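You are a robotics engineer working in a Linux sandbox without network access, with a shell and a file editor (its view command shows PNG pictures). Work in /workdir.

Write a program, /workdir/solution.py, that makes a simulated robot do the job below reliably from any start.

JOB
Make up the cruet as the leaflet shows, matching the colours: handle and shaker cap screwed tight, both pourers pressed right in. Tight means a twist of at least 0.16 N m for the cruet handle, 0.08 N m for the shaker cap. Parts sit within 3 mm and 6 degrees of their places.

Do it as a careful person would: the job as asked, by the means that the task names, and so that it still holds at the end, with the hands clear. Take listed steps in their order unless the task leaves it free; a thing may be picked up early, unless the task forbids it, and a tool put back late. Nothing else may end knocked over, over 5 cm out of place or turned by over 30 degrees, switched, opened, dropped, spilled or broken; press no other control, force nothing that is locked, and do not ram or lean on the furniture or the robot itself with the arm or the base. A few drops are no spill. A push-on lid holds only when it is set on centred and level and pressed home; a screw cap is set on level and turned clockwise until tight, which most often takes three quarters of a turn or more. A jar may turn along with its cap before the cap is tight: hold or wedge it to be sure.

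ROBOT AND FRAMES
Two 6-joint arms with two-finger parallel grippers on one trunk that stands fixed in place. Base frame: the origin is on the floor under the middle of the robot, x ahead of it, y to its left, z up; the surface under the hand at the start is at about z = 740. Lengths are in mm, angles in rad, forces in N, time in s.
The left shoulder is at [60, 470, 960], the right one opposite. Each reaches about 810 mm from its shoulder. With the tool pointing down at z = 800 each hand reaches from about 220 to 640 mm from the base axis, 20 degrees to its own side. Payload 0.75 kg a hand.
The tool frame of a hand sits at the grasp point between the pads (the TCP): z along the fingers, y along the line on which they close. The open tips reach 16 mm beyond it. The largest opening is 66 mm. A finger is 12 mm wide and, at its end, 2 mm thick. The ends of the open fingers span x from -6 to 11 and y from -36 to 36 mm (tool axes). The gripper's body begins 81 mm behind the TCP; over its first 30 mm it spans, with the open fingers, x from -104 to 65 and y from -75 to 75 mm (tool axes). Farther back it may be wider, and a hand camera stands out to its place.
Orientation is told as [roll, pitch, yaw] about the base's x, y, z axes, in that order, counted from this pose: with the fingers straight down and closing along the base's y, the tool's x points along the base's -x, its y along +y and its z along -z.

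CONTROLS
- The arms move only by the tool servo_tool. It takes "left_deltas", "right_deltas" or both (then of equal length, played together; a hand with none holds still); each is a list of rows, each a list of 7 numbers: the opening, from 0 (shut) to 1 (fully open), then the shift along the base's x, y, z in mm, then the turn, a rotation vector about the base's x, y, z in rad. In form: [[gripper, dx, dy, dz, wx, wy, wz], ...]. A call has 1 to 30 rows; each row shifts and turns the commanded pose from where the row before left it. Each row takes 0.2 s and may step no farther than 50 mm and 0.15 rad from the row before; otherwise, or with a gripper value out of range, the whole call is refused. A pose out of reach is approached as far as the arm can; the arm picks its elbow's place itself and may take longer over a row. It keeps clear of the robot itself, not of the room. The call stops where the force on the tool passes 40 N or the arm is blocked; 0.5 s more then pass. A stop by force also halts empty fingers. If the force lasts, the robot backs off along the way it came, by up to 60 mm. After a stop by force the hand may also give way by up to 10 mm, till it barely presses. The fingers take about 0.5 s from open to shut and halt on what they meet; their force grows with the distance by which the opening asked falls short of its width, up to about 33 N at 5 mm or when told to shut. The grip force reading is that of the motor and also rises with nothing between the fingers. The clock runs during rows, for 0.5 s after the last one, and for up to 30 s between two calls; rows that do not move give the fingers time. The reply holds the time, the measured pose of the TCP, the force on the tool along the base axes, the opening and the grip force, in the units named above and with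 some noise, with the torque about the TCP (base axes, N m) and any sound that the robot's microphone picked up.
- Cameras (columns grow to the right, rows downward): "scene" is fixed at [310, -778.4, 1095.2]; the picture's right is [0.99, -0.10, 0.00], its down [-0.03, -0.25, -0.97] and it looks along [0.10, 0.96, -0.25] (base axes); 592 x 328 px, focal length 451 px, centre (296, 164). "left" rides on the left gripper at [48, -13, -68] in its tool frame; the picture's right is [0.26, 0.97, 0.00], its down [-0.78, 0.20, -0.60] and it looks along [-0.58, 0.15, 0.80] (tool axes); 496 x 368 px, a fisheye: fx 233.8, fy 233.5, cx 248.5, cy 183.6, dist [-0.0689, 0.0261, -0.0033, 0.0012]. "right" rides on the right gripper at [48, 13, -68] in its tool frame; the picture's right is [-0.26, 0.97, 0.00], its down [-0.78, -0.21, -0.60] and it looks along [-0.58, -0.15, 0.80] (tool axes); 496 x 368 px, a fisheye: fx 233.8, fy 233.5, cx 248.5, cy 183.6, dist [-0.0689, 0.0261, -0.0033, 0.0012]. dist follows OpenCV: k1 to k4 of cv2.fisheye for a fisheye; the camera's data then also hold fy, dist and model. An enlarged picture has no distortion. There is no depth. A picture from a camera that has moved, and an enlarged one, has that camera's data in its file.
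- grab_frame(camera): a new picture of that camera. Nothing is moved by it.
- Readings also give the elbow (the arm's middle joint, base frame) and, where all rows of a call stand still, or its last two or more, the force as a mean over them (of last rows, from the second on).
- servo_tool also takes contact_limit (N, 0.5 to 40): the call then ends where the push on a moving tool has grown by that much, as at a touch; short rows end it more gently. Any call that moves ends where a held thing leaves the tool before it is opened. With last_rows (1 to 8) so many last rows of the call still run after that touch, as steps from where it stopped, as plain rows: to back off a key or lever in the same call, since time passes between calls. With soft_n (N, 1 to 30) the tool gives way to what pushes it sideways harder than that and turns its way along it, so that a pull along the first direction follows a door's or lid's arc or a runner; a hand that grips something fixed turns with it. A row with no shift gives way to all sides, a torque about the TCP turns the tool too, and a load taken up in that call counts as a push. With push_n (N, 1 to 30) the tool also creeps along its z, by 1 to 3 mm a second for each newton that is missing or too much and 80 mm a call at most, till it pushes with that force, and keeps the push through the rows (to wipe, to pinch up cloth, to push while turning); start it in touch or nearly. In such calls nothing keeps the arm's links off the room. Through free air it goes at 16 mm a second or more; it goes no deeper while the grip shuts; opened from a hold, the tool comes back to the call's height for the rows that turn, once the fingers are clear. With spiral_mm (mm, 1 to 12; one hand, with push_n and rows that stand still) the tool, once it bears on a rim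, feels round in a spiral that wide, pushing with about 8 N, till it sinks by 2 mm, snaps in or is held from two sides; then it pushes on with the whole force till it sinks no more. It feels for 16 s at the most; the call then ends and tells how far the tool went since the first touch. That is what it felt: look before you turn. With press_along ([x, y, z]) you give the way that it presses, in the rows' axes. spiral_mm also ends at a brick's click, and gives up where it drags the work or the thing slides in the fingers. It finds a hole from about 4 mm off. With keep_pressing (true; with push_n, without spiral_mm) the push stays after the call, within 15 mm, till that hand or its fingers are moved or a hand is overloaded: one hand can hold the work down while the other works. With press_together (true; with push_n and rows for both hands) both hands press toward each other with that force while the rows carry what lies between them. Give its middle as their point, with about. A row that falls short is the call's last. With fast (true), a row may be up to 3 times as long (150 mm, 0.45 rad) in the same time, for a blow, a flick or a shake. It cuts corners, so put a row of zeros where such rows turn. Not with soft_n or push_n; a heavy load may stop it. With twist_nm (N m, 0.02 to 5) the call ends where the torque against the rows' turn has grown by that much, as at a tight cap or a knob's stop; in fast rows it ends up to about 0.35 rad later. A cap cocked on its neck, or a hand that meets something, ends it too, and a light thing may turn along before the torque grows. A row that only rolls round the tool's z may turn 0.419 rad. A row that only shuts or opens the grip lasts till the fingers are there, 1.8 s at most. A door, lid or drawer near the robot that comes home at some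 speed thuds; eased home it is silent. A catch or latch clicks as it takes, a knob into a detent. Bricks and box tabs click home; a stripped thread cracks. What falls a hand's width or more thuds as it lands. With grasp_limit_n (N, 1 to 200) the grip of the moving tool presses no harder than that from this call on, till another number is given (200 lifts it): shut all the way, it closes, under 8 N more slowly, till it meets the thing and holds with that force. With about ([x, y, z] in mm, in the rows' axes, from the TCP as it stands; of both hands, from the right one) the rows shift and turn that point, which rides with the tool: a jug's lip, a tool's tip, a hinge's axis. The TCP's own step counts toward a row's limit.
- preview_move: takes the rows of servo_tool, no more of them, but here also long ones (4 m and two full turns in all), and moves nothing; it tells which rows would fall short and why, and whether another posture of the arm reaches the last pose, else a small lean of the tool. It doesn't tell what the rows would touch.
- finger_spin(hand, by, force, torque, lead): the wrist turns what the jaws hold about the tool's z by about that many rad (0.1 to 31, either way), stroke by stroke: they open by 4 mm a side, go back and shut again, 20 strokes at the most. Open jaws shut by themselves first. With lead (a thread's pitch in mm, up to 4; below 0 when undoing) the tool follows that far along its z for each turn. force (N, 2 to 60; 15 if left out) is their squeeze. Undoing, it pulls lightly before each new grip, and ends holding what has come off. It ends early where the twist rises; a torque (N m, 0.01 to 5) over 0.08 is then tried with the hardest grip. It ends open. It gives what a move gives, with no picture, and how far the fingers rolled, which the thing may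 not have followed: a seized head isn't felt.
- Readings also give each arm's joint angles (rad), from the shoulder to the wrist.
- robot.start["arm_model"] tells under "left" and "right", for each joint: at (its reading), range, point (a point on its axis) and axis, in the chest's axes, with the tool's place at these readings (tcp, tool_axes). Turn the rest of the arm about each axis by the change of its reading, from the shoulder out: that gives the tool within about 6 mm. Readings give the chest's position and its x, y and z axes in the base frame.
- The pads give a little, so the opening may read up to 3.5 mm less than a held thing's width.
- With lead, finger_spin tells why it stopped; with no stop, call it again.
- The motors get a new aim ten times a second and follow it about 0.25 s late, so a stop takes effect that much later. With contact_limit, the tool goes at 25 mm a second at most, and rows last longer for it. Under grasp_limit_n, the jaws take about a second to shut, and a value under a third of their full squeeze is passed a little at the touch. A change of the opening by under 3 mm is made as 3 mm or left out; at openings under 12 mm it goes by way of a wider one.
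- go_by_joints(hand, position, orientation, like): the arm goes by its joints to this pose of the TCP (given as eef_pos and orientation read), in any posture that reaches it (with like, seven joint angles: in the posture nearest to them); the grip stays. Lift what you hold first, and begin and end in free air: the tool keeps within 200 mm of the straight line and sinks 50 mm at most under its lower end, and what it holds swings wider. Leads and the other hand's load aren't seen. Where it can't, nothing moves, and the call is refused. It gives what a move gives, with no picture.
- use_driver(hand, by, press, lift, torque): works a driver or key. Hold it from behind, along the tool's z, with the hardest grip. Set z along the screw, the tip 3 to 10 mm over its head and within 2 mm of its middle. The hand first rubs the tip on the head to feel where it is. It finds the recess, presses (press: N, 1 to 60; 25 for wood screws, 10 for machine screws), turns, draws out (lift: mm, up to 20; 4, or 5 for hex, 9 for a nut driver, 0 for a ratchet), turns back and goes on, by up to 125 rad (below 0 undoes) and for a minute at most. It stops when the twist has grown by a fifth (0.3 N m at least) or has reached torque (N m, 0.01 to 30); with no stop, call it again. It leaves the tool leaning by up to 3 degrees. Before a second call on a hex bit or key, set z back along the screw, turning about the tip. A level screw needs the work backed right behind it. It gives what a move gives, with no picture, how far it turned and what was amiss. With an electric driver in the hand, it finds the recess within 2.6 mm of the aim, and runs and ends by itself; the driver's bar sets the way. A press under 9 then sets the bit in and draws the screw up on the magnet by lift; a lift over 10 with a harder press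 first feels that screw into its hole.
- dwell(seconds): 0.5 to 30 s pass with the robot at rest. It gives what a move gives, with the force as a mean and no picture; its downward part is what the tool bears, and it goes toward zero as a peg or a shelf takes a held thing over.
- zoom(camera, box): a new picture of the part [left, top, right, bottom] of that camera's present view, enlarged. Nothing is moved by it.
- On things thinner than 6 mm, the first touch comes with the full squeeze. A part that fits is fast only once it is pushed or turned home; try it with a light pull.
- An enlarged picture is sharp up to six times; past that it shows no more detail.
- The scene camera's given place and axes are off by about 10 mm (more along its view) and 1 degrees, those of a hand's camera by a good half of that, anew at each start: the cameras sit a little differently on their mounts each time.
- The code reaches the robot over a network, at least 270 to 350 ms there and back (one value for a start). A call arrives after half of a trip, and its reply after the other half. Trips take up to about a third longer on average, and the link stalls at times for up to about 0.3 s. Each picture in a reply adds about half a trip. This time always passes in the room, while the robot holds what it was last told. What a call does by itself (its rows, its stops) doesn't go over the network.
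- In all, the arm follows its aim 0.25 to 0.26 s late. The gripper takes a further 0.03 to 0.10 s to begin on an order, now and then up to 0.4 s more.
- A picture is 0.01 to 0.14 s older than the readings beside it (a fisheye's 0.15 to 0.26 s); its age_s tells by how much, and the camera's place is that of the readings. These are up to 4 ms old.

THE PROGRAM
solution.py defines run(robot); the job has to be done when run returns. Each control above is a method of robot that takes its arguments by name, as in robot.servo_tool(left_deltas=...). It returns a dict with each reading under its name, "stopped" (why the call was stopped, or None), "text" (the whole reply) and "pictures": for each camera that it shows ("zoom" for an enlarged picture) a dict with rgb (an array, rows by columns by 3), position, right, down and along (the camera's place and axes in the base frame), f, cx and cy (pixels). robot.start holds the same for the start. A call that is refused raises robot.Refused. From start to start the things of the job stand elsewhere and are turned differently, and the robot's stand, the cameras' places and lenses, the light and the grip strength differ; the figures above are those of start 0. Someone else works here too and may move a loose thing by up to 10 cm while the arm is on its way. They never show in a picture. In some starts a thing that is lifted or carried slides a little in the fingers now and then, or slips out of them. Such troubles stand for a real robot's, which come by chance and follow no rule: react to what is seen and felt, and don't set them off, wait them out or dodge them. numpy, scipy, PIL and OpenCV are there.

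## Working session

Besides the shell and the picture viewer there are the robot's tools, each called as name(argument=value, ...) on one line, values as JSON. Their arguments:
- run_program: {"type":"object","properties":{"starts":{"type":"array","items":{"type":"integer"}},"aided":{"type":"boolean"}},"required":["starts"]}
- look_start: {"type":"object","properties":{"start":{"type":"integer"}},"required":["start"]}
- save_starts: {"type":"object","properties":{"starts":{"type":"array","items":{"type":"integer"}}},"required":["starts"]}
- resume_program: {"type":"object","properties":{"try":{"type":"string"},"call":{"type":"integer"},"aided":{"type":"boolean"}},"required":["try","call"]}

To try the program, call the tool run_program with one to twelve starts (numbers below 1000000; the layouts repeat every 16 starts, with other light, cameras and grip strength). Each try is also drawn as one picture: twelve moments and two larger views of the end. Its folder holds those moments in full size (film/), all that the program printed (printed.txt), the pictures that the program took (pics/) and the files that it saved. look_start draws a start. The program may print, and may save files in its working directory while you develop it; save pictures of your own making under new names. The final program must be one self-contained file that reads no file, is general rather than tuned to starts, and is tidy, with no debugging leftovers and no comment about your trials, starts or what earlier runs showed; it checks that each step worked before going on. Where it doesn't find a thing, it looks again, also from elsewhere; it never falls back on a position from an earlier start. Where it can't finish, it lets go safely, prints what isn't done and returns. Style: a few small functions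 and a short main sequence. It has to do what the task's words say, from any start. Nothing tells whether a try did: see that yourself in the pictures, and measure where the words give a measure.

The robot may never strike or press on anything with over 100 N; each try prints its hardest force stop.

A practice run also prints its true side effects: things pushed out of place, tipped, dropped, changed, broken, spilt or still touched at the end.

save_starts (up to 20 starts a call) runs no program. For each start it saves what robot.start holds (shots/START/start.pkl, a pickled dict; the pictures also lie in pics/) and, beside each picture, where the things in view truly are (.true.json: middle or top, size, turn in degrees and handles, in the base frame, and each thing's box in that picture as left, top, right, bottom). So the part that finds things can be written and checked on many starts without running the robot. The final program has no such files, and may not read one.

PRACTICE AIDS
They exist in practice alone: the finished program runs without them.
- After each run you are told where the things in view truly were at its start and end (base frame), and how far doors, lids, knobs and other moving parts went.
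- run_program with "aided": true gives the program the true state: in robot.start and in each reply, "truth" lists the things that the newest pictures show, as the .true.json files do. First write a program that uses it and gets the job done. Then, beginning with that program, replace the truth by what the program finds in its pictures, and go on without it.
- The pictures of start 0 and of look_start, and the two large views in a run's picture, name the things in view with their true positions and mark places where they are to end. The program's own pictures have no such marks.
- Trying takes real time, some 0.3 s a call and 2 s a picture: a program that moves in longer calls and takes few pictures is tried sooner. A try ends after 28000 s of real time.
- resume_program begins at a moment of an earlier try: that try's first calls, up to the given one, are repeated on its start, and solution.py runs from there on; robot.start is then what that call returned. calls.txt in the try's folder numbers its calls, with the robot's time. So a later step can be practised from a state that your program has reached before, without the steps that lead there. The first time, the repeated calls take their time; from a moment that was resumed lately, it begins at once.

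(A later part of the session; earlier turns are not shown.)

run_program(starts=[95,96,98,99,100,102,103,104,106,107,108,110], aided=true)

```text
start 95: the program ran to its end; ended at 2029 s after 1084 calls; force stops 0; side effects: none; picture: runs/045_start95/film.png
truly, at the start (base frame, mm): cruet stand middle [442.0, 29.0, 756.0], turned -83.0 degrees; oil bottle middle [589.0, 192.0, 793.0], turned -89.0 degrees; vinegar bottle middle [524.0, -178.0, 793.0], turned 1.0 degrees; salt shaker middle [405.0, 178.0, 767.0], turned 177.0 degrees; pepper pot middle [406.0, -181.0, 769.0], turned -30.0 degrees; cruet handle middle [593.0, 22.0, 826.0], turned 96.0 degrees; green pourer middle [509.0, 185.0, 751.0], turned -84.0 degrees; red pourer middle [610.0, -74.0, 751.0], turned -105.0 degrees; shaker cap middle [291.0, 89.0, 747.0], turned 103.0 degrees; cruet parts block middle [593.0, 22.0, 751.0], turned -84.0 degrees
truly, at the end (base frame, mm): cruet stand middle [437.0, 38.0, 756.0], turned -82.0 degrees; oil bottle middle [429.0, 95.0, 807.0], turned -119.0 degrees; vinegar bottle middle [446.0, -19.0, 807.0], turned 146.0 degrees; salt shaker middle [387.0, 31.0, 781.0], turned 133.0 degrees; pepper pot middle [487.0, 45.0, 783.0], turned 57.0 degrees; cruet handle middle [437.0, 38.0, 839.0], turned 50.0 degrees; green pourer middle [429.0, 95.0, 876.0], turned 156.0 degrees; red pourer middle [446.0, -19.0, 876.0], turned -138.0 degrees; shaker cap middle [387.0, 31.0, 808.0], turned 28.0 degrees; burner bar middle [583.0, -326.0, 775.0], turned -90.0 degrees; burner bar middle [583.0, -292.0, 775.0], turned -90.0 degrees; burner bar middle [583.0, -258.0, 775.0], turned -90.0 degrees
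! 477 the green pourer isn't where it was
left: [] calls 1084
real 2811 cpu 186

start 96: the program ran to its end; ended at 1995 s after 1076 calls; force stops 0; side effects: none; picture: runs/045_start96/film.png
truly, at the start (base frame, mm): cruet stand middle [460.0, 23.0, 756.0], turned -89.0 degrees; oil bottle middle [465.0, 197.0, 793.0], turned 21.0 degrees; vinegar bottle middle [369.0, -204.0, 793.0], turned -140.0 degrees; salt shaker middle [398.0, 200.0, 767.0], turned -84.0 degrees; pepper pot middle [473.0, -201.0, 769.0], turned -108.0 degrees; cruet handle middle [593.0, 25.0, 826.0], turned 90.0 degrees; green pourer middle [607.0, 204.0, 751.0], turned 176.0 degrees; red pourer middle [607.0, -108.0, 751.0], turned 88.0 degrees; shaker cap middle [340.0, 141.0, 747.0], turned 75.0 degrees; burner bar middle [583.0, -258.0, 775.0], turned -90.0 degrees; burner bar middle [583.0, -292.0, 775.0], turned -90.0 degrees; burner bar middle [583.0, -326.0, 775.0], turned -90.0 degrees; slotted block middle [583.0, -292.0, 751.0], turned -90.0 degrees; cruet parts block middle [593.0, 25.0, 751.0], turned -90.0 degrees
truly, at the end (base frame, mm): cruet stand middle [451.0, 43.0, 756.0], turned -86.0 degrees; oil bottle middle [445.0, 101.0, 807.0], turned -64.0 degrees; vinegar bottle middle [455.0, -15.0, 807.0], turned -74.0 degrees; salt shaker middle [401.0, 38.0, 781.0], turned -132.0 degrees; pepper pot middle [502.0, 46.0, 783.0], turned -94.0 degrees; cruet handle middle [451.0, 43.0, 839.0], turned 56.0 degrees; green pourer middle [445.0, 101.0, 876.0], turned 81.0 degrees; red pourer middle [455.0, -15.0, 876.0], turned -92.0 degrees; shaker cap middle [401.0, 38.0, 808.0], turned 8.0 degrees; burner bar middle [583.0, -326.0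, 775.0], turned -90.0 degrees; burner bar middle [583.0, -292.0, 775.0], turned -90.0 degrees; burner bar middle [583.0, -258.0, 775.0], turned -90.0 degrees
! 202 out of reach
left: [] calls 1076
real 2804 cpu 218

start 98: the program ran to its end; ended at 1890 s after 995 calls; force stops 0; side effects: none; picture: runs/045_start98/film.png
truly, at the start (base frame, mm): cruet stand middle [373.0, 19.0, 756.0], turned -99.0 degrees; oil bottle middle [460.0, 195.0, 793.0], turned 83.0 degrees; vinegar bottle middle [307.0, -189.0, 793.0], turned 62.0 degrees; salt shaker middle [372.0, 241.0, 767.0], turned -154.0 degrees; pepper pot middle [382.0, -170.0, 769.0], turned 7.0 degrees; cruet handle middle [558.0, 65.0, 826.0], turned 74.0 degrees; green pourer middle [579.0, 179.0, 751.0], turned -9.0 degrees; red pourer middle [498.0, -165.0, 751.0], turned -101.0 degrees; shaker cap middle [250.0, 173.0, 747.0], turned 80.0 degrees; cruet parts block middle [558.0, 65.0, 751.0], turned -106.0 degrees; burner bar middle [533.0, -258.0, 775.0], turned -90.0 degrees; burner bar middle [533.0, -292.0, 775.0], turned -90.0 degrees; slotted block middle [533.0, -292.0, 751.0], turned -90.0 degrees; burner bar middle [533.0, -326.0, 775.0], turned -90.0 degrees; cruet leaflet middle [732.0, -14.0, 873.0], turned -92.0 degrees; thumb nut middle [648.0, -275.0, 747.0], turned 90.0 degrees
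truly, at the end (base frame, mm): cruet stand middle [369.0, 29.0, 756.0], turned -92.0 degrees; oil bottle middle [370.0, 88.0, 807.0], turned -9.0 degrees; vinegar bottle middle [367.0, -30.0, 807.0], turned 159.0 degrees; salt shaker middle [319.0, 30.0, 781.0], turned 145.0 degrees; pepper pot middle [419.0, 27.0, 783.0], turned 16.0 degrees; cruet handle middle [369.0, 29.0, 839.0], turned -18.0 degrees; green pourer middle [370.0, 88.0, 876.0], turned 37.0 degrees; red pourer middle [367.0, -30.0, 876.0], turned -78.0 degrees; shaker cap middle [319.0, 30.0, 808.0], turned -170.0 degrees; burner bar middle [533.0, -326.0, 775.0], turned -90.0 degrees; burner bar middle [533.0, -292.0, 775.0], turned -90.0 degrees; burner bar middle [533.0, -258.0, 775.0], turned -90.0 degrees; slotted block middle [533.0, -292.0, 751.0], turned -90.0 degrees; burner frame middle [555.0, -500.0, 794.0], turned -90.0 degrees
! 624 the salt shaker isn't where it was
left: [] calls 995
real 2672 cpu 171

start 99: the program ran to its end; ended at 1999 s after 990 calls; force stops 0; side effects: none; picture: runs/045_start99/film.png
truly, at the start (base frame, mm): cruet stand middle [353.0, 10.0, 756.0], turned -84.0 degrees; oil bottle middle [408.0, 198.0, 793.0], turned 103.0 degrees; vinegar bottle middle [501.0, -148.0, 793.0], turned 77.0 degrees; salt shaker middle [329.0, 230.0, 767.0], turned 165.0 degrees; pepper pot middle [482.0, -66.0, 769.0], turned 33.0 degrees; cruet handle middle [522.0, 74.0, 826.0], turned 103.0 degrees; green pourer middle [525.0, 176.0, 751.0], turned 95.0 degrees; red pourer middle [554.0, -79.0, 751.0], turned 84.0 degrees; shaker cap middle [261.0, 159.0, 747.0], turned -176.0 degrees; cruet parts block middle [522.0, 74.0, 751.0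], turned -77.0 degrees; burner bar middle [533.0, -258.0, 775.0], turned -90.0 degrees; cruet leaflet middle [720.0, 18.0, 873.0], turned -85.0 degrees; burner bar middle [533.0, -292.0, 775.0], turned -90.0 degrees
truly, at the end (base frame, mm): cruet stand middle [345.0, 19.0, 756.0], turned -78.0 degrees; oil bottle middle [332.0, 76.0, 807.0], turned 28.0 degrees; vinegar bottle middle [358.0, -39.0, 807.0], turned 179.0 degrees; salt shaker middle [296.0, 7.0, 781.0], turned 51.0 degrees; pepper pot middle [393.0, 30.0, 783.0], turned 156.0 degrees; cruet handle middle [345.0, 19.0, 839.0], turned 53.0 degrees; green pourer middle [332.0, 76.0, 876.0], turned -160.0 degrees; red pourer middle [358.0, -38.0, 876.0], turned -107.0 degrees; shaker cap middle [296.0, 7.0, 808.0], turned -122.0 degrees; burner bar middle [533.0, -326.0, 775.0], turned -90.0 degrees; burner bar middle [533.0, -292.0, 775.0], turned -90.0 degrees; burner bar middle [533.0, -258.0, 775.0], turned -90.0 degrees; slotted block middle [533.0, -292.0, 751.0], turned -90.0 degrees; burner frame middle [555.0, -500.0, 794.0], turned -90.0 degrees
left: [] calls 990
real 2756 cpu 193

start 100: the program ran to its end; ended at 2134 s after 1126 calls; force stops 0; side effects: none; picture: runs/045_start100/film.png
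truly, at the start (base frame, mm): cruet stand middle [440.0, 24.0, 756.0], turned -87.0 degrees; oil bottle middle [488.0, 221.0, 793.0], turned -74.0 degrees; vinegar bottle middle [481.0, -196.0, 793.0], turned -173.0 degrees; salt shaker middle [314.0, 85.0, 767.0], turned -75.0 degrees; pepper pot middle [395.0, -189.0, 769.0], turned -67.0 degrees; cruet handle middle [542.0, 76.0, 753.0], turned -87.0 degrees; green pourer middle [613.0, 145.0, 751.0], turned -145.0 degrees; red pourer middle [622.0, -95.0, 751.0], turned -82.0 degrees; shaker cap middle [332.0, 187.0, 747.0], turned 107.0 degrees; burner bar middle [583.0, -258.0, 775.0], turned -90.0 degrees; burner bar middle [583.0, -292.0, 775.0], turned -90.0 degrees; cruet parts block middle [599.0, 1.0, 751.0], turned -91.0 degrees; burner bar middle [583.0, -326.0, 775.0], turned -90.0 degrees; slotted block middle [583.0, -292.0, 751.0], turned -90.0 degrees
truly, at the end (base frame, mm): cruet stand middle [427.0, 47.0, 756.0], turned -76.0 degrees; oil bottle middle [412.0, 104.0, 807.0], turned -143.0 degrees; vinegar bottle middle [442.0, -9.0, 807.0], turned 97.0 degrees; salt shaker middle [378.0, 35.0, 781.0], turned 52.0 degrees; pepper pot middle [476.0, 59.0, 783.0], turned 27.0 degrees; cruet handle middle [427.0, 47.0, 839.0], turned -166.0 degrees; green pourer middle [412.0, 104.0, 876.0], turned 169.0 degrees; red pourer middle [442.0, -9.0, 876.0], turned -118.0 degrees; shaker cap middle [378.0, 35.0, 808.0], turned -69.0 degrees; burner bar middle [583.0, -326.0, 775.0], turned -90.0 degrees; burner bar middle [583.0, -292.0, 775.0], turned -90.0 degrees; burner bar middle [583.0, -258.0, 775.0], turned -90.0 degrees; slotted block middle [583.0, -292.0, 751.0], turned -90.0 degrees
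left: [] calls 1126
real 2946 cpu 203

start 102: the program ran to its end; ended at 2109 s after 1110 calls; force stops 0; side effects: none; picture: runs/045_start102/film.png
truly, at the start (base frame, mm): cruet stand middle [448.0, 75.0, 756.0], turned -90.0 degrees; oil bottle middle [490.0, 249.0, 793.0], turned -106.0 degrees; vinegar bottle middle [497.0, -157.0, 793.0], turned -104.0 degrees; salt shaker middle [396.0, 248.0, 767.0], turned 116.0 degrees; pepper pot middle [294.0, -75.0, 769.0], turned -142.0 degrees; cruet handle middle [593.0, 75.0, 826.0], turned 90.0 degrees; green pourer middle [615.0, 207.0, 751.0], turned -133.0 degrees; red pourer middle [559.0, 0.0, 751.0], turned 21.0 degrees; shaker cap middle [285.0, 97.0, 747.0], turned 95.0 degrees; burner bar middle [583.0, -208.0, 775.0], turned -90.0 degrees; burner bar middle [583.0, -242.0, 775.0], turned -90.0 degrees; cruet parts block middle [593.0, 75.0, 751.0], turned -90.0 degrees; burner bar middle [583.0, -276.0, 775.0], turned -90.0 degrees; slotted block middle [583.0, -242.0, 751.0], turned -90.0 degrees
truly, at the end (base frame, mm): cruet stand middle [432.0, 81.0, 756.0], turned -93.0 degrees; oil bottle middle [434.0, 139.0, 807.0], turned 155.0 degrees; vinegar bottle middle [429.0, 24.0, 807.0], turned -43.0 degrees; salt shaker middle [382.0, 84.0, 781.0], turned -47.0 degrees; pepper pot middle [482.0, 78.0, 783.0], turned -134.0 degrees; cruet handle middle [432.0, 81.0, 839.0], turned 3.0 degrees; green pourer middle [434.0, 139.0, 876.0], turned 24.0 degrees; red pourer middle [429.0, 24.0, 876.0], turned 162.0 degrees; shaker cap middle [382.0, 84.0, 808.0], turned 39.0 degrees; burner bar middle [583.0, -276.0, 775.0], turned -90.0 degrees; burner bar middle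 [583.0, -242.0, 775.0], turned -90.0 degrees; burner frame middle [605.0, -450.0, 794.0], turned -90.0 degrees
left: [] calls 1110
real 2956 cpu 205

start 103: the program ran to its end; ended at 1893 s after 1000 calls; force stops 0; side effects: none; picture: runs/045_start103/film.png
truly, at the start (base frame, mm): cruet stand middle [384.0, 32.0, 756.0], turned -89.0 degrees; oil bottle middle [411.0, 209.0, 793.0], turned 51.0 degrees; vinegar bottle middle [463.0, -123.0, 793.0], turned -129.0 degrees; salt shaker middle [334.0, 227.0, 767.0], turned 91.0 degrees; pepper pot middle [299.0, -170.0, 769.0], turned 139.0 degrees; cruet handle middle [544.0, 75.0, 826.0], turned 92.0 degrees; green pourer middle [502.0, 131.0, 751.0], turned 148.0 degrees; red pourer middle [560.0, -154.0, 751.0], turned 82.0 degrees; shaker cap middle [263.0, 190.0, 747.0], turned 91.0 degrees; cruet parts block middle [544.0, 75.0, 751.0], turned -88.0 degrees; burner bar middle [533.0, -258.0, 775.0], turned -90.0 degrees; burner bar middle [533.0, -292.0, 775.0], turned -90.0 degrees
truly, at the end (base frame, mm): cruet stand middle [369.0, 42.0, 756.0], turned -92.0 degrees; oil bottle middle [371.0, 100.0, 807.0], turned -37.0 degrees; vinegar bottle middle [369.0, -16.0, 807.0], turned -40.0 degrees; salt shaker middle [319.0, 42.0, 781.0], turned 25.0 degrees; pepper pot middle [420.0, 41.0, 783.0], turned 158.0 degrees; cruet handle middle [369.0, 42.0, 839.0], turned 22.0 degrees; green pourer middle [370.0, 100.0, 876.0], turned 20.0 degrees; red pourer middle [369.0, -16.0, 876.0], turned -108.0 degrees; shaker cap middle [319.0, 42.0, 808.0], turned -165.0 degrees; burner bar middle [533.0, -326.0, 775.0], turned -90.0 degrees; burner bar middle [533.0, -292.0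, 775.0], turned -90.0 degrees; burner bar middle [533.0, -258.0, 775.0], turned -90.0 degrees; slotted block middle [533.0, -292.0, 751.0], turned -90.0 degrees; burner frame middle [555.0, -500.0, 794.0], turned -90.0 degrees
left: [] calls 1000
real 2645 cpu 166

start 104: the program ran to its end; ended at 2058 s after 1190 calls; force stops 0; side effects: none; picture: runs/045_start104/film.png
truly, at the start (base frame, mm): cruet stand middle [457.0, 21.0, 756.0], turned -89.0 degrees; oil bottle middle [572.0, 222.0, 793.0], turned 94.0 degrees; vinegar bottle middle [511.0, -160.0, 793.0], turned 31.0 degrees; salt shaker middle [325.0, 50.0, 767.0], turned -113.0 degrees; pepper pot middle [316.0, -73.0, 769.0], turned -155.0 degrees; cruet handle middle [595.0, 27.0, 826.0], turned 91.0 degrees; green pourer middle [593.0, 87.0, 779.0], turned -89.0 degrees; red pourer middle [596.0, -33.0, 779.0], turned -89.0 degrees; shaker cap middle [343.0, 164.0, 747.0], turned 170.0 degrees; cruet parts block middle [595.0, 27.0, 751.0], turned -89.0 degrees
truly, at the end (base frame, mm): cruet stand middle [425.0, -8.0, 756.0], turned -78.0 degrees; oil bottle middle [414.0, 49.0, 807.0], turned 16.0 degrees; vinegar bottle middle [437.0, -66.0, 807.0], turned 125.0 degrees; salt shaker middle [375.0, -18.0, 781.0], turned -101.0 degrees; pepper pot middle [475.0, 2.0, 783.0], turned -167.0 degrees; cruet handle middle [425.0, -8.0, 839.0], turned 61.0 degrees; green pourer middle [414.0, 49.0, 876.0], turned -169.0 degrees; red pourer middle [437.0, -66.0, 876.0], turned -54.0 degrees; shaker cap middle [375.0, -18.0, 808.0], turned 68.0 degrees; burner bar middle [583.0, -326.0, 775.0], turned -90.0 degrees; burner bar middle [583.0, -292.0, 775.0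], turned -90.0 degrees; burner bar middle [583.0, -258.0, 775.0], turned -90.0 degrees; slotted block middle [583.0, -292.0, 751.0], turned -90.0 degrees
left: [] calls 1190
real 2867 cpu 166

start 106: the program ran to its end; ended at 3913 s after 1677 calls; force stops 0; side effects: cr salt broken; picture: runs/045_start106/film.png
truly, at the start (base frame, mm): cruet stand middle [448.0, 25.0, 756.0], turned -90.0 degrees; oil bottle middle [318.0, 91.0, 793.0], turned -147.0 degrees; vinegar bottle middle [485.0, -128.0, 793.0], turned 38.0 degrees; salt shaker middle [456.0, 214.0, 767.0], turned 79.0 degrees; pepper pot middle [394.0, -151.0, 769.0], turned -10.0 degrees; cruet handle middle [597.0, 119.0, 826.0], turned 100.0 degrees; green pourer middle [586.0, 178.0, 779.0], turned -80.0 degrees; red pourer middle [585.0, -133.0, 751.0], turned 5.0 degrees; shaker cap middle [358.0, 221.0, 747.0], turned 57.0 degrees; burner bar middle [583.0, -258.0, 775.0], turned -90.0 degrees; burner bar middle [583.0, -292.0, 775.0], turned -90.0 degrees; burner bar middle [583.0, -326.0, 775.0], turned -90.0 degrees; slotted block middle [583.0, -292.0, 751.0], turned -90.0 degrees; cruet parts block middle [597.0, 119.0, 751.0], turned -80.0 degrees
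truly, at the end (base frame, mm): cruet stand middle [438.0, 51.0, 756.0], turned -75.0 degrees; oil bottle middle [423.0, 106.0, 807.0], turned 124.0 degrees; vinegar bottle middle [452.0, -5.0, 807.0], turned 111.0 degrees; pepper pot middle [485.0, 64.0, 783.0], turned -60.0 degrees; cruet handle middle [438.0, 51.0, 839.0], turned 62.0 degrees; green pourer middle [423.0, 106.0, 876.0], turned -127.0 degrees; red pourer middle [452.0, -5.0, 876.0], turned -110.0 degrees; shaker cap middle [358.0, 221.0, 747.0], turned 57.0 degrees; burner bar middle [583.0, -326.0, 775.0], turned -90.0 degrees; burner bar middle [583.0, -292.0, 775.0], turned -90.0 degrees; burner bar middle [583.0, -258.0, 775.0], turned -90.0 degrees; slotted block middle [583.0, -292.0, 751.0], turned -90.0 degrees
! 218 out of reach
! 388 the oil bottle slipped out of the fingers
! 745 the salt shaker slipped out of the fingers
! 835 can't find the salt shaker
! 869 the salt shaker isn't where it was
! 960 can't find the salt shaker
! 1047 can't find the salt shaker
! 1137 can't find the salt shaker
! 1227 the salt shaker isn't where it was
! 1318 can't find the salt shaker
! 1407 can't find the salt shaker
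! 1498 can't find the salt shaker
! 1588 can't find the salt shaker
! 1677 can't find the salt shaker
left: ['salt shaker', 'shaker cap'] calls 1677
real 4798 cpu 591

start 107: the program ran to its end; ended at 1925 s after 1029 calls; force stops 0; side effects: none; picture: runs/045_start107/film.png
truly, at the start (base frame, mm): cruet stand middle [388.0, 79.0, 756.0], turned -102.0 degrees; oil bottle middle [437.0, 235.0, 793.0], turned -162.0 degrees; vinegar bottle middle [404.0, -212.0, 793.0], turned -38.0 degrees; salt shaker middle [251.0, 166.0, 767.0], turned 6.0 degrees; pepper pot middle [361.0, -71.0, 769.0], turned 76.0 degrees; cruet handle middle [563.0, 54.0, 826.0], turned 81.0 degrees; green pourer middle [572.0, 114.0, 779.0], turned -99.0 degrees; red pourer middle [548.0, -106.0, 751.0], turned 13.0 degrees; shaker cap middle [272.0, 244.0, 747.0], turned 71.0 degrees; burner bar middle [533.0, -208.0, 775.0], turned -90.0 degrees; burner bar middle [533.0, -242.0, 775.0], turned -90.0 degrees; burner bar middle [533.0, -276.0, 775.0], turned -90.0 degrees; slotted block middle [533.0, -242.0, 751.0], turned -90.0 degrees; cruet parts block middle [563.0, 54.0, 751.0], turned -99.0 degrees; thumb nut middle [648.0, -225.0, 747.0], turned 90.0 degrees; cruet leaflet middle [714.0, 17.0, 873.0], turned -90.0 degrees
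truly, at the end (base frame, mm): cruet stand middle [383.0, 83.0, 756.0], turned -103.0 degrees; oil bottle middle [396.0, 140.0, 807.0], turned 101.0 degrees; vinegar bottle middle [369.0, 26.0, 807.0], turned 30.0 degrees; salt shaker middle [334.0, 95.0, 781.0], turned -98.0 degrees; pepper pot middle [432.0, 71.0, 783.0], turned -36.0 degrees; cruet handle middle [383.0, 83.0, 839.0], turned -5.0 degrees; green pourer middle [396.0, 140.0, 876.0], turned 162.0 degrees; red pourer middle [369.0, 26.0, 876.0], turned 153.0 degrees; shaker cap middle [334.0, 95.0, 808.0], turned 142.0 degrees; burner bar middle [533.0, -276.0, 775.0], turned -90.0 degrees; burner bar middle [533.0, -242.0, 775.0], turned -90.0 degrees; burner frame middle [555.0, -450.0, 794.0], turned -90.0 degrees; burner bar middle [533.0, -208.0, 775.0], turned -90.0 degrees; slotted block middle [533.0, -242.0, 751.0], turned -90.0 degrees
left: [] calls 1029
real 2770 cpu 198

start 108: the program ran to its end; ended at 2305 s after 1197 calls; force stops 0; side effects: none; picture: runs/045_start108/film.png
truly, at the start (base frame, mm): cruet stand middle [367.0, 4.0, 756.0], turned 1.0 degrees; oil bottle middle [567.0, 143.0, 793.0], turned -3.0 degrees; vinegar bottle middle [416.0, -243.0, 793.0], turned 3.0 degrees; salt shaker middle [470.0, 128.0, 767.0], turned -90.0 degrees; pepper pot middle [332.0, -169.0, 769.0], turned 45.0 degrees; cruet handle middle [579.0, -60.0, 826.0], turned 77.0 degrees; green pourer middle [546.0, 70.0, 751.0], turned 68.0 degrees; red pourer middle [401.0, -129.0, 751.0], turned -144.0 degrees; shaker cap middle [261.0, 173.0, 747.0], turned 105.0 degrees; burner bar middle [533.0, -308.0, 775.0], turned -90.0 degrees; burner bar middle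 [533.0, -342.0, 775.0], turned -90.0 degrees; burner bar middle [533.0, -376.0, 775.0], turned -90.0 degrees; slotted block middle [533.0, -342.0, 751.0], turned -90.0 degrees; thumb nut middle [648.0, -325.0, 747.0], turned 90.0 degrees; thumb nut middle [648.0, -385.0, 747.0], turned 90.0 degrees; cruet parts block middle [579.0, -60.0, 751.0], turned -103.0 degrees
truly, at the end (base frame, mm): cruet stand middle [361.0, -8.0, 756.0], turned 2.0 degrees; oil bottle middle [303.0, -10.0, 807.0], turned 29.0 degrees; vinegar bottle middle [420.0, -6.0, 807.0], turned 179.0 degrees; salt shaker middle [363.0, -59.0, 781.0], turned 20.0 degrees; pepper pot middle [361.0, 42.0, 783.0], turned 86.0 degrees; cruet handle middle [361.0, -8.0, 839.0], turned 78.0 degrees; green pourer middle [303.0, -10.0, 876.0], turned 87.0 degrees; red pourer middle [420.0, -6.0, 876.0], turned -97.0 degrees; shaker cap middle [363.0, -59.0, 808.0], turned 3.0 degrees; burner bar middle [533.0, -376.0, 775.0], turned -90.0 degrees; burner bar middle [533.0, -342.0, 775.0], turned -90.0 degrees; burner bar middle [533.0, -308.0, 775.0], turned -90.0 degrees; slotted block middle [533.0, -342.0, 751.0], turned -90.0 degrees
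left: [] calls 1197
real 3312 cpu 317

start 110: the program ran to its end; ended at 1807 s after 992 calls; force stops 0; side effects: none; picture: runs/045_start110/film.png
truly, at the start (base frame, mm): cruet stand middle [386.0, 113.0, 756.0], turned -93.0 degrees; oil bottle middle [579.0, 308.0, 793.0], turned -3.0 degrees; vinegar bottle middle [351.0, -137.0, 793.0], turned 83.0 degrees; salt shaker middle [409.0, 318.0, 767.0], turned 36.0 degrees; pepper pot middle [327.0, -28.0, 769.0], turned -145.0 degrees; cruet handle middle [603.0, 83.0, 752.0], turned 176.0 degrees; green pourer middle [535.0, 187.0, 779.0], turned -83.0 degrees; red pourer middle [557.0, -37.0, 751.0], turned -90.0 degrees; shaker cap middle [278.0, 264.0, 747.0], turned 75.0 degrees; burner bar middle [533.0, -158.0, 775.0], turned -90.0 degrees; cruet parts block middle [543.0, 128.0, 751.0], turned -83.0 degrees; burner bar middle [533.0, -192.0, 775.0], turned -90.0 degrees; burner bar middle [533.0, -226.0, 775.0], turned -90.0 degrees; slotted block middle [533.0, -192.0, 751.0], turned -90.0 degrees
truly, at the end (base frame, mm): cruet stand middle [386.0, 118.0, 756.0], turned -90.0 degrees; oil bottle middle [385.0, 175.0, 807.0], turned -93.0 degrees; vinegar bottle middle [387.0, 61.0, 807.0], turned -6.0 degrees; salt shaker middle [336.0, 117.0, 781.0], turned -39.0 degrees; pepper pot middle [436.0, 118.0, 783.0], turned -155.0 degrees; cruet handle middle [386.0, 118.0, 839.0], turned 30.0 degrees; green pourer middle [385.0, 175.0, 876.0], turned -172.0 degrees; red pourer middle [387.0, 61.0, 876.0], turned -98.0 degrees; shaker cap middle [336.0, 117.0, 808.0], turned -133.0 degrees; burner frame middle [555.0, -400.0, 794.0], turned -90.0 degrees; burner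 bar middle [533.0, -226.0, 775.0], turned -90.0 degrees; burner bar middle [533.0, -192.0, 775.0], turned -90.0 degrees; burner bar middle [533.0, -574.0, 775.0], turned -90.0 degrees; burner bar middle [533.0, -158.0, 775.0], turned -90.0 degrees; slotted block middle [533.0, -192.0, 751.0], turned -90.0 degrees
left: [] calls 992
real 2602 cpu 165
```

```bash
cd /workdir; ls; ls src; wc -l src/*.py; ls runs | tail -20
```

```text
an1.py
an10.py
an11.py
an12.py
an13.py
an14.py
an15.py
an2.py
an3.py
an4.py
an5.py
an6.py
an7.py
an8.py
an9.py
build.py
cal.pkl
dev0.py
dev_tail.py
devlib.py
e1.py
e10.py
e11.py
e2.py
e3.py
e4.py
e5.py
e6.py
e7.py
e8.py
e9.py
ed.py
final.py
kin.py
m1.py
m2.py
meas.py
mont.py
pics
runs
shots
solution.py
src
src_old1
src_old2
src_old3
src_old4
src_old5
src_old6
start0
t1.py
t10.py
t11.py
t12.py
t13.py
t14.py
t15.py
t16.py
t17.py
t18.py
t19.py
t2.py
t20.py
t21.py
t22.py
t23.py
t24.py
t25.py
t26.py
t27.py
t28.py
t29.py
t3.py
t30.py
t31.py
t32.py
t33.py
t34.py
t35.py
t36.py
t4.py
t5.py
t6.py
t7.pkl
t7.py
t8.py
t9.py
truth.py
v
a_geom.py
b_belief.py
c_shapes.py
d_vision.py
e_arm.py
f_plan.py
g_steps.py
z_run.py
   95 src/a_geom.py
  106 src/b_belief.py
  256 src/c_shapes.py
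  304 src/d_vision.py
  147 src/e_arm.py
  240 src/f_plan.py
  425 src/g_steps.py
    8 src/z_run.py
 1581 total
039_start90
039_start93
039_start94
040_start86
041_start86
042_start86
043_start86
044_start86
045_start100
045_start102
045_start103
045_start104
045_start106
045_start107
045_start108
045_start110
045_start95
045_start96
045_start98
045_start99
```

```bash
cd /workdir; cat src/g_steps.py src/z_run.py
```

```text
# ---------------------------------------------------------------- looking

# the left hand's views over the table (x, y, z, heading, tilt); the right hand's are their mirror images
SURVEY = np.array([(300, 100, 1000, -0.35, 0), (400, 40, 990, -0.35, 0.17), (460, 130, 990, -0.17, 0.26),
                   (400, 270, 990, -1.3, 0.35), (300, 240, 980, -0.7, 0.52), (250, 200, 1020, -0.17, -0.17)])


def survey(arm, scatter):
    """Pictures of the whole table. Their mean shows only the fingers sharp, which calibrates the camera's mount."""
    arm.jaws(OPEN)
    pictures = []
    for view in (SURVEY + scatter * RANDOM.uniform([-1, -1, 0, -0.01, -0.002], [1, 1, 1, 0.01, 0.002], SURVEY.shape)):
        x, y, z, heading, tilt = view * [1, arm.side, 1, arm.side, 1]
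        q = arm.joints_for(shift([x, y, z]) @ about(Z, heading) @ about(Y, -tilt) @ DOWN)
        if not np.isnan(q).any():
            travel(arm, q)
            pictures.append(arm.picture())
    Picture(arm, dict(pictures[-1].shot, rgb=np.mean([picture.shot["rgb"] for picture in pictures], 0))).fit(arm.fingers)
    park(arm)
    return pictures


def still_there(thing, pictures):
    for scale in (1, 3):
        unsettle(thing, scale)
        quality = agreement(thing, pictures)
        DEBUG('  still', thing.name, round(quality, 2))
        if quality > 0.36:
            return True


def take_stock():
    """Finds the things that are new or not where they were, with the free hands' cameras."""
    for scatter in (0, 30, 40):
        for arm in ARMS:
            park(arm)
        pictures = [picture for arm in ARMS if not arm.held() for picture in survey(arm, scatter)]
        SNAP(pictures, [])
        if not (STAND.parent and still_there(STAND, pictures)) and any(find(STAND, [picture]) for picture in pictures):
            agreement(STAND, pictures)
        for thing in known(STAND, *in_hand()):
            if STAND.parent and not still_there(thing, pictures):
                thing.parent = None
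        missing = [thing for thing in THINGS if not thing.parent and not find(thing, pictures)]
        if not missing:
            ROOM.chart(pictures)
        for arm in ARMS:
            arm.read()
        REPORT('stock')
        if not missing:
            return
    raise Trouble("can't find the " + ", ".join(thing.name for thing in missing))


def unsettle(thing, scale=1):
    """Allows for the thing having shifted: on the table, within its seat or in the fingers."""
    if thing.parent is FLOOR:
        BELIEF.loosen(thing.part, scale * loose(1.5, 0, 0, 1 / thing.size))
    elif thing.parent in THINGS:
        BELIEF.loosen(thing.part, scale * loose(0.6, 0.7, 0.008), keep=0.6 if thing in MOUNTED else 1 - loose(0.4, 0, 0.4))
    else:
        BELIEF.loosen(thing.part, scale * np.array([1.2, 0.2, 1.2, 0.01, 0.03, 0.01]))


def sight(thing, pictures, scales):
    """Searches ever wider for the thing, which may have swung round in the fingers, and keeps the best match.

    The first picture counts most. Tells whether the pictures agree with the thing being there."""
    def attempt(scale, swing=0.0):
        BELIEF.x, BELIEF.cov = x.copy(), cov.copy()
        BELIEF.x[thing.part][4] += swing
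        unsettle(thing, scale)
        enough = 0.28 + 0.12 * np.log(scale)
        found = [picture.fit(thing, enough) for picture in pictures]
        NOTE(thing, scale, found)
        found = np.array([0.3 if quality is None else quality for quality in found])
        score = found[0] + found.mean() - 0.07 * np.log(scale) - 0.2 * bool(swing)
        trials.append((found.max() > enough, score, BELIEF.x, BELIEF.cov))
        return found.min() > 0.65

    x, cov, trials = BELIEF.x, BELIEF.cov, []
    any(map(attempt, scales))
    if thing in in_hand() and max(trial[1] for trial in trials) < 0.7:
        any(attempt(3, side * swing) for swing in np.arange(0.25, 1.3, 0.25) for side in (1, -1))
    seen, _, BELIEF.x, BELIEF.cov = max(trials, key=lambda trial: trial[:2])
    return seen


def look(arms, *things):
    """Fits the things with what they stand on, and then all else nearby, to new pictures from these arms."""
    def stack(thing):
        return stack(thing.parent) + [thing] if thing in THINGS else []

    pictures = [arm.picture() for arm in arms]
    SNAP(pictures, things)
    first = list(dict.fromkeys(sum(map(stack, things), [])))
    for thing in first:
        if not sight(thing, pictures, (1, 3, 8) if thing in things else (1, 3)) and thing in things:
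            SHOW(pictures, things)
            raise Trouble(f"the {thing.name} isn't where it was")
    for picture, thing in itertools.product(pictures, known(*first)):
        if norm(thing.centre() - picture.T[:3, 3]) < 300:
            picture.fit(thing)
    SHOW(pictures, things)


def watch(arm, T, ignore, elsewhere=False):
    """Brings the arm's camera to bear on the place T; tells whether it could."""
    points = carry(T, ring_points(8, np.repeat([2, 15], 6), np.arange(12) * np.pi / 3))
    for q in viewpoints(arm, points, ignore, elsewhere)[:12:3]:
        with contextlib.suppress(NoWay):
            travel(arm, q)
            return True
    return False


# ---------------------------------------------------------------- handling

def approach(arm, thing, grip, tool):
    """Brings the open fingers round the thing, checking on the way that it is still there."""
    park(arm.other())
    arm.grip = grip
    arm.jaws(grip.opening)
    travel(arm, arm.joints_for(thing.pose() @ tool @ shift(-45 * Z)))
    look([arm], thing)
    for _ in range(3):
        arm.line(thing.pose() @ tool @ shift(-22 * Z))
        look([arm], thing)
        T = thing.pose() @ tool
        if arm.glide(T, T[:3, 2], grip.pinch) < 3.5:
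            break
        DEBUG('  blocked')
        arm.relax()
    REPORT('at', thing)


def clasp(arm, thing, grip, tool):
    approach(arm, thing, grip, tool)
    arm.jaws(0)
    DEBUG('  gap', arm.gap, arm.told('grip_force'), arm.told('contact_force'))
    if not -4.5 < arm.gap - grip.width < 2:
        raise Trouble(f"missed the {thing.name}")


def unclasp(arm):
    arm.relax()
    arm.jaws(arm.grip.opening)
    arm.line(arm.hand.pose() @ shift(-45 * Z))


def pick(arm, thing, grip, tool):
    """Grips the thing, which centres it between the fingers, and lifts it. If it then hangs badly, it goes back down."""
    DEBUG(' pick', thing.name, arm.name, grip.width, 'tilt', np.degrees(np.arccos(np.clip(-tool[2, 2], -1, 1))).round() * np.sign(-tool[2, 0]))
    clasp(arm, thing, grip, tool)
    thing.attach(arm.hand, np.array([0.7, 2, 0.7, 0.02, 0.02, 0.02]))
    T, waist = arm.hand.pose(), carry(thing.pose(), grip.waist[None])[0]
    H = T[:3, 1] @ twists(shift(-waist))[:3] @ (thing.sway() - arm.hand.sway())
    DEBUG('  off centre', (T[:3, 1] @ (waist - T[:3, 3])).round(1))
    BELIEF.learn(H[None], [T[:3, 1] @ (T[:3, 3] - waist)], [0.4])
    if arm.line(shift((40 if thing in FITTINGS else 24) * Z) @ arm.hand.pose()):
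        raise Trouble(f"can't lift the {thing.name}")
    if BLOCK.distance(waist - np.outer(np.arange(0, 160, 10), Z)).min() < 15:
        unsettle(BLOCK, 3)
    try:
        look([arm], thing)
    except Trouble:
        thing.parent = None
        arm.glide(T, -Z, grip.pinch)
        raise
    REPORT('lifted', thing)


def set_aside(arm):
    """Puts the held thing down on the table, by touch, where it is easiest to take anew."""
    thing = arm.held()
    hold = inv(thing.pose()) @ arm.hand.pose()
    choices = [(0, None)]
    for second, T in stops(thing):
        tools = T @ SPINS @ hold
        choices += zip(rate(arm, thing, arm.grip, tools) * (0.5 + second), tools)
    score, tool = max(choices, key=lambda choice: choice[0])
    DEBUG(' set aside', thing.name, np.round(score, 2))
    if tool is None:
        raise Trouble(f"there is no place to put the {thing.name} down")
    park(arm.other())
    travel(arm, arm.joints_for(shift(22 * Z) @ tool))
    arm.glide(shift(-1.5 * Z) @ tool, -Z, arm.grip.pinch)
    thing.put(FLOOR, tool @ inv(hold), loose(3, 0.5, 0.01, 3 / thing.size))
    unclasp(arm)
    look([arm], thing)
    REPORT('aside', thing)
    park(arm)


def hover(arm):
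    """Brings the held thing over its seat, turned about its axis as suits the arm; returns that turn."""
    thing = arm.held()
    tools = seat(thing) @ SPINS @ inv(thing.pose()) @ arm.hand.pose()
    scores = rate(arm, thing, arm.grip, tools)
    DEBUG('  spin', scores.max().round(2))
    if scores.max() <= 0:
        raise Trouble(f"the {thing.name} can't be seated as it is held")
    best = np.argmax(scores + 0.2 * sum(np.roll(scores, k) for k in (-2, -1, 1, 2)))
    travel(arm, arm.joints_for(shift((SEATS[thing][2] + 21) * Z) @ tools[best]))
    return SPINS[best]


def place(arm):
    """Lowers the held thing into its seat and lets go when it has sunk in.

    Where it sticks part way, it gets a second push; after a miss, it is aimed a little the other way."""
    def over(height):
        return shift(height * Z + nudge) @ seat(thing) @ spin @ inv(thing.pose()) @ arm.hand.pose()

    thing, spin, nudge, pushed_on = arm.held(), hover(arm), np.zeros(3), False
    base, _, depth, proud = SEATS[thing]
    for attempt in range(6):
        watched = watch(arm.other(), shift(depth * Z) @ seat(thing), [thing, base], elsewhere=attempt > 0)
        arms = [arm.other(), arm] if watched else [arm]
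        look(arms, base, thing)
        if off_seat(thing)[1] > depth and off_seat(thing)[2] > 0.2:
            park(arm.other())
            spin = hover(arm)
            continue
        if off_seat(thing)[1] > depth - 2:
            arm.line(over(depth + 20))
            arm.line(over(depth + 12))
            look(arms, base, thing)
        REPORT('over', thing)
        foot = (inv(arm.hand.pose()) @ thing.pose())[:3, 3]
        if arm.glide(over(depth + 1), -Z, foot) < 1:
            arm.glide(over(0), -Z, foot)
        look(arms, base, thing)
        DEBUG('  down', np.round(off_seat(thing) * np.array([1, 1, 57]), 1), arm.told('contact_force'))
        REPORT('down', thing)
        if sunk_in(thing, leaning=0.2):
            MARK('down ' + thing.name)
            thing.put(base, shift(np.clip(off_seat(thing)[1], 0, proud) * Z) @ seat(thing), loose(1, 1, 0.01))
            unclasp(arm)
            look(arms, thing)
            REPORT('released', thing)
            return
        miss = (thing.pose() - seat(thing))[:3, 3]
        pushed_on = miss[2] < depth - 3 and not pushed_on
        if not pushed_on:
            nudge = (RANDOM.normal(0, 0.15 + 0.15 * attempt, 3) - 0.45 * miss).clip(-1.3, 1.3) * [1, 1, 0]
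            arm.relax()
            arm.line(shift(12 * Z) @ arm.hand.pose())
    raise Trouble(f"the {thing.name} doesn't go down")


def drag(thing):
    """Draws the thing out of a tight place by whatever the fingertips catch of it, and sees where it has got to."""
    arm, grip, tool, way = choose_drag(thing)
    DEBUG(' drag', thing.name, arm.name, grip.width, way.round(), (thing.pose() @ tool)[:3, 2].round(2))
    approach(arm, thing, grip, tool)
    arm.jaws(0)
    DEBUG('  gap', arm.gap, arm.told('contact_force'))
    arm.line(shift(way + 2 * Z) @ arm.hand.pose(), step=5)
    DEBUG('  dragged', arm.gap, arm.told('contact_force'))
    unclasp(arm)
    take_stock()


def fetch(thing):
    """Picks the thing up so that it can be seated, if need be after bringing it somewhere handier."""
    for enough in (1.8, 1.5, 0.1, 0.1):
        for arm in ARMS:
            park(arm)
        plan = choose_pick(thing, enough)
        if not plan:
            drag(thing)
            continue
        arm, grip, tool, by_a_stop = plan
        pick(arm, thing, grip, tool)
        if not by_a_stop:
            return
        set_aside(arm)
    raise Trouble(f"found no good hold on the {thing.name}")


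def twist(arm, angle, push, home, pace=0.1, **limits):
    """Turns the gripped thing clockwise while pressing it down; tells why that was stopped.

    The push keeps what it sits on from turning along; a nudge toward its home keeps the stand from wandering."""
    arm.follow(arm.joints()[None], push=push)
    nudge = np.clip(0.4 * (home - STAND.centre()), -4, 4) * [1, 1, 0]
    share = np.linspace(0, 1, int(angle / pace) + 2)[1:, None]
    path = pose(-angle * share * Z, arm.pinch() + share * nudge) @ shift(-arm.pinch()) @ arm.hand.pose()
    return arm.follow(arm.joints_for(path), push=push, **limits)


def screw_handle(handle):
    """Turns the handle stroke by stroke until a new stroke meets the torque at once, then winds it a little more."""
    home = STAND.centre()
    for _ in range(26):
        arm, tool, angle = choose_stroke(handle)
        clasp(arm, handle, handle.grips[0], tool)
        before = arm.hand.pose()
        stopped = twist(arm, angle, 14, home, twist_nm=0.2)
        tight = "torque" in str(stopped) and norm(difference(before, arm.hand.pose())[3:]) < 0.35
        DEBUG('  twisted', np.degrees(difference(before, arm.hand.pose())[5]).round(), arm.told('contact_force'), arm.told('ft_torque'))
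        if tight:
            twist(arm, 0.25, 14, STAND.centre(), pace=0.04)
            DEBUG('  wound', arm.told('contact_force'), arm.told('ft_torque'))
        unclasp(arm)
        if tight:
            return arm
    raise Trouble("the handle doesn't get tight")


def screw_cap(cap):
    """Runs the cap well past the end of its thread under a light push, then winds it on under ever firmer ones.

    The shaker bears about 0.011 N m for each newton of push; the push is raised until the fingers slide."""
    home, turned, push = STAND.centre(), 0, 7
    for _ in range(30):
        arm, tool, angle = choose_stroke(cap)
        clasp(arm, cap, cap.grips[0], tool)
        before = arm.pinch()
        if turned > 10.5:
            push, angle = push + 2, min(angle, 0.9)
        if not twist(arm, angle, push, home):
            turned += angle
        slid = (before - arm.pinch())[2]
        DEBUG('  twisted', push, (before - cap.pose()[:3, 3]).round(1), (arm.pinch() - before).round(1), TRUE('shaker cap', 'salt shaker'), arm.told('contact_force'), arm.told('ft_torque'))
        unclasp(arm)
        if push > 16 or push > 12 and slid > 3:
            return arm
    raise Trouble("the shaker cap doesn't get tight")


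def press(pourer):
    """Pushes the pourer straight down, harder and harder, till it has snapped in, and once more with a fresh grip."""
    snaps = []
    while len(snaps) < 3 and not any(snaps[:-1]):
        arm, tool, _ = choose_stroke(pourer)
        clasp(arm, pourer, pourer.grips[0], tool)
        snaps.append(False)
        for push in range(12, 41, 4):
            stopped = arm.follow(arm.joints()[None], push=push)
            snaps[-1] |= "snap" in arm.reply["text"]
            DEBUG('   push', push, (arm.pinch() - seat(pourer)[:3, 3]).round(1), arm.told('contact_force'), TRUE(pourer.name))
            slid = (arm.pinch() - seat(pourer)[:3, 3] - arm.grip.waist)[2] < -5
            if stopped or slid or norm(arm.told("contact_force")) > (21 if any(snaps) else 30):
                break
        DEBUG('  pressed', push, snaps, arm.told('contact_force'))
        unclasp(arm)
        pourer.put(pourer.parent, shift((0.5 if any(snaps) else 3) * Z) @ seat(pourer), loose(0.5, 2, 0.01))
    return arm


# ---------------------------------------------------------------- the job

FASTEN = {HANDLE: screw_handle, CAP: screw_cap, GREEN_POURER: press, RED_POURER: press}


def still_to_do():
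    return [thing for thing in SEATS if thing not in MOUNTED or not thing.parent or not sunk_in(thing)]


def mount(thing, tries):
    """Takes the thing from wherever it has got to, on the table, in a hand or on its seat, to its finished state."""
    MOUNTED.discard(thing)
    if not in_hand() and not sunk_in(thing):
        fetch(thing)
    for arm in ARMS:
        if arm.held():
            place(arm)
    MARK('mounted ' + thing.name)
    if thing in FASTEN:
        arm = FASTEN[thing](thing)
        watch(arm, thing.pose(), [thing, thing.parent])
        look([arm], thing)
    REPORT('done', thing)
    if not at_home(thing, 0.45 * SEATS[thing][3] if thing in FASTEN and tries < 2 else 2.7):
        raise Trouble(f"the {thing.name} isn't right home")
    thing.put(SEATS[thing][0], seat(thing), loose(0.7, 0.7, 0.008))
    MOUNTED.add(thing)


def back_off():
    """Takes both hands away from whatever they may be touching."""
    for arm in ARMS:
        with contextlib.suppress(Trouble):
            if arm.held():
                arm.relax()
                arm.line(shift(30 * Z) @ arm.hand.pose())
            elif arm.opening == 0:
                unclasp(arm)


def assemble():
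    """Mounts the parts in order. After any trouble, and at the end, looks everything over and goes on from how it stands."""
    tried = []
    for _ in range(14):
        try:
            back_off()
            take_stock()
            MARK('stock')
            things = still_to_do()
            if not things:
                return
            for arm in ARMS:
                if arm.held() and (arm.grip is not things[0].grips[0] or tried.count(things[0]) % 2 == 0):
                    set_aside(arm)
            for thing in things:
                tried.append(thing)
                mount(thing, tried.count(thing) - 1)
                MARK('done ' + thing.name)
        except Trouble as trouble:
            print(f"Trouble: {trouble}")
            ALERT(trouble)


def retire():
    """Puts down whatever is still held and takes the hands away."""
    back_off()
    for arm in ARMS:
        with contextlib.suppress(Trouble):
            if arm.held():
                set_aside(arm)
        with contextlib.suppress(Trouble):
            park(arm)


def run(robot):
    ARMS[:] = [Arm(robot, "left", 1), Arm(robot, "right", -1)]
    assemble()
    retire()
    undone = still_to_do()
    print("Not done: " + ", ".join(thing.name for thing in undone) if undone else "The cruet is made up.")
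```

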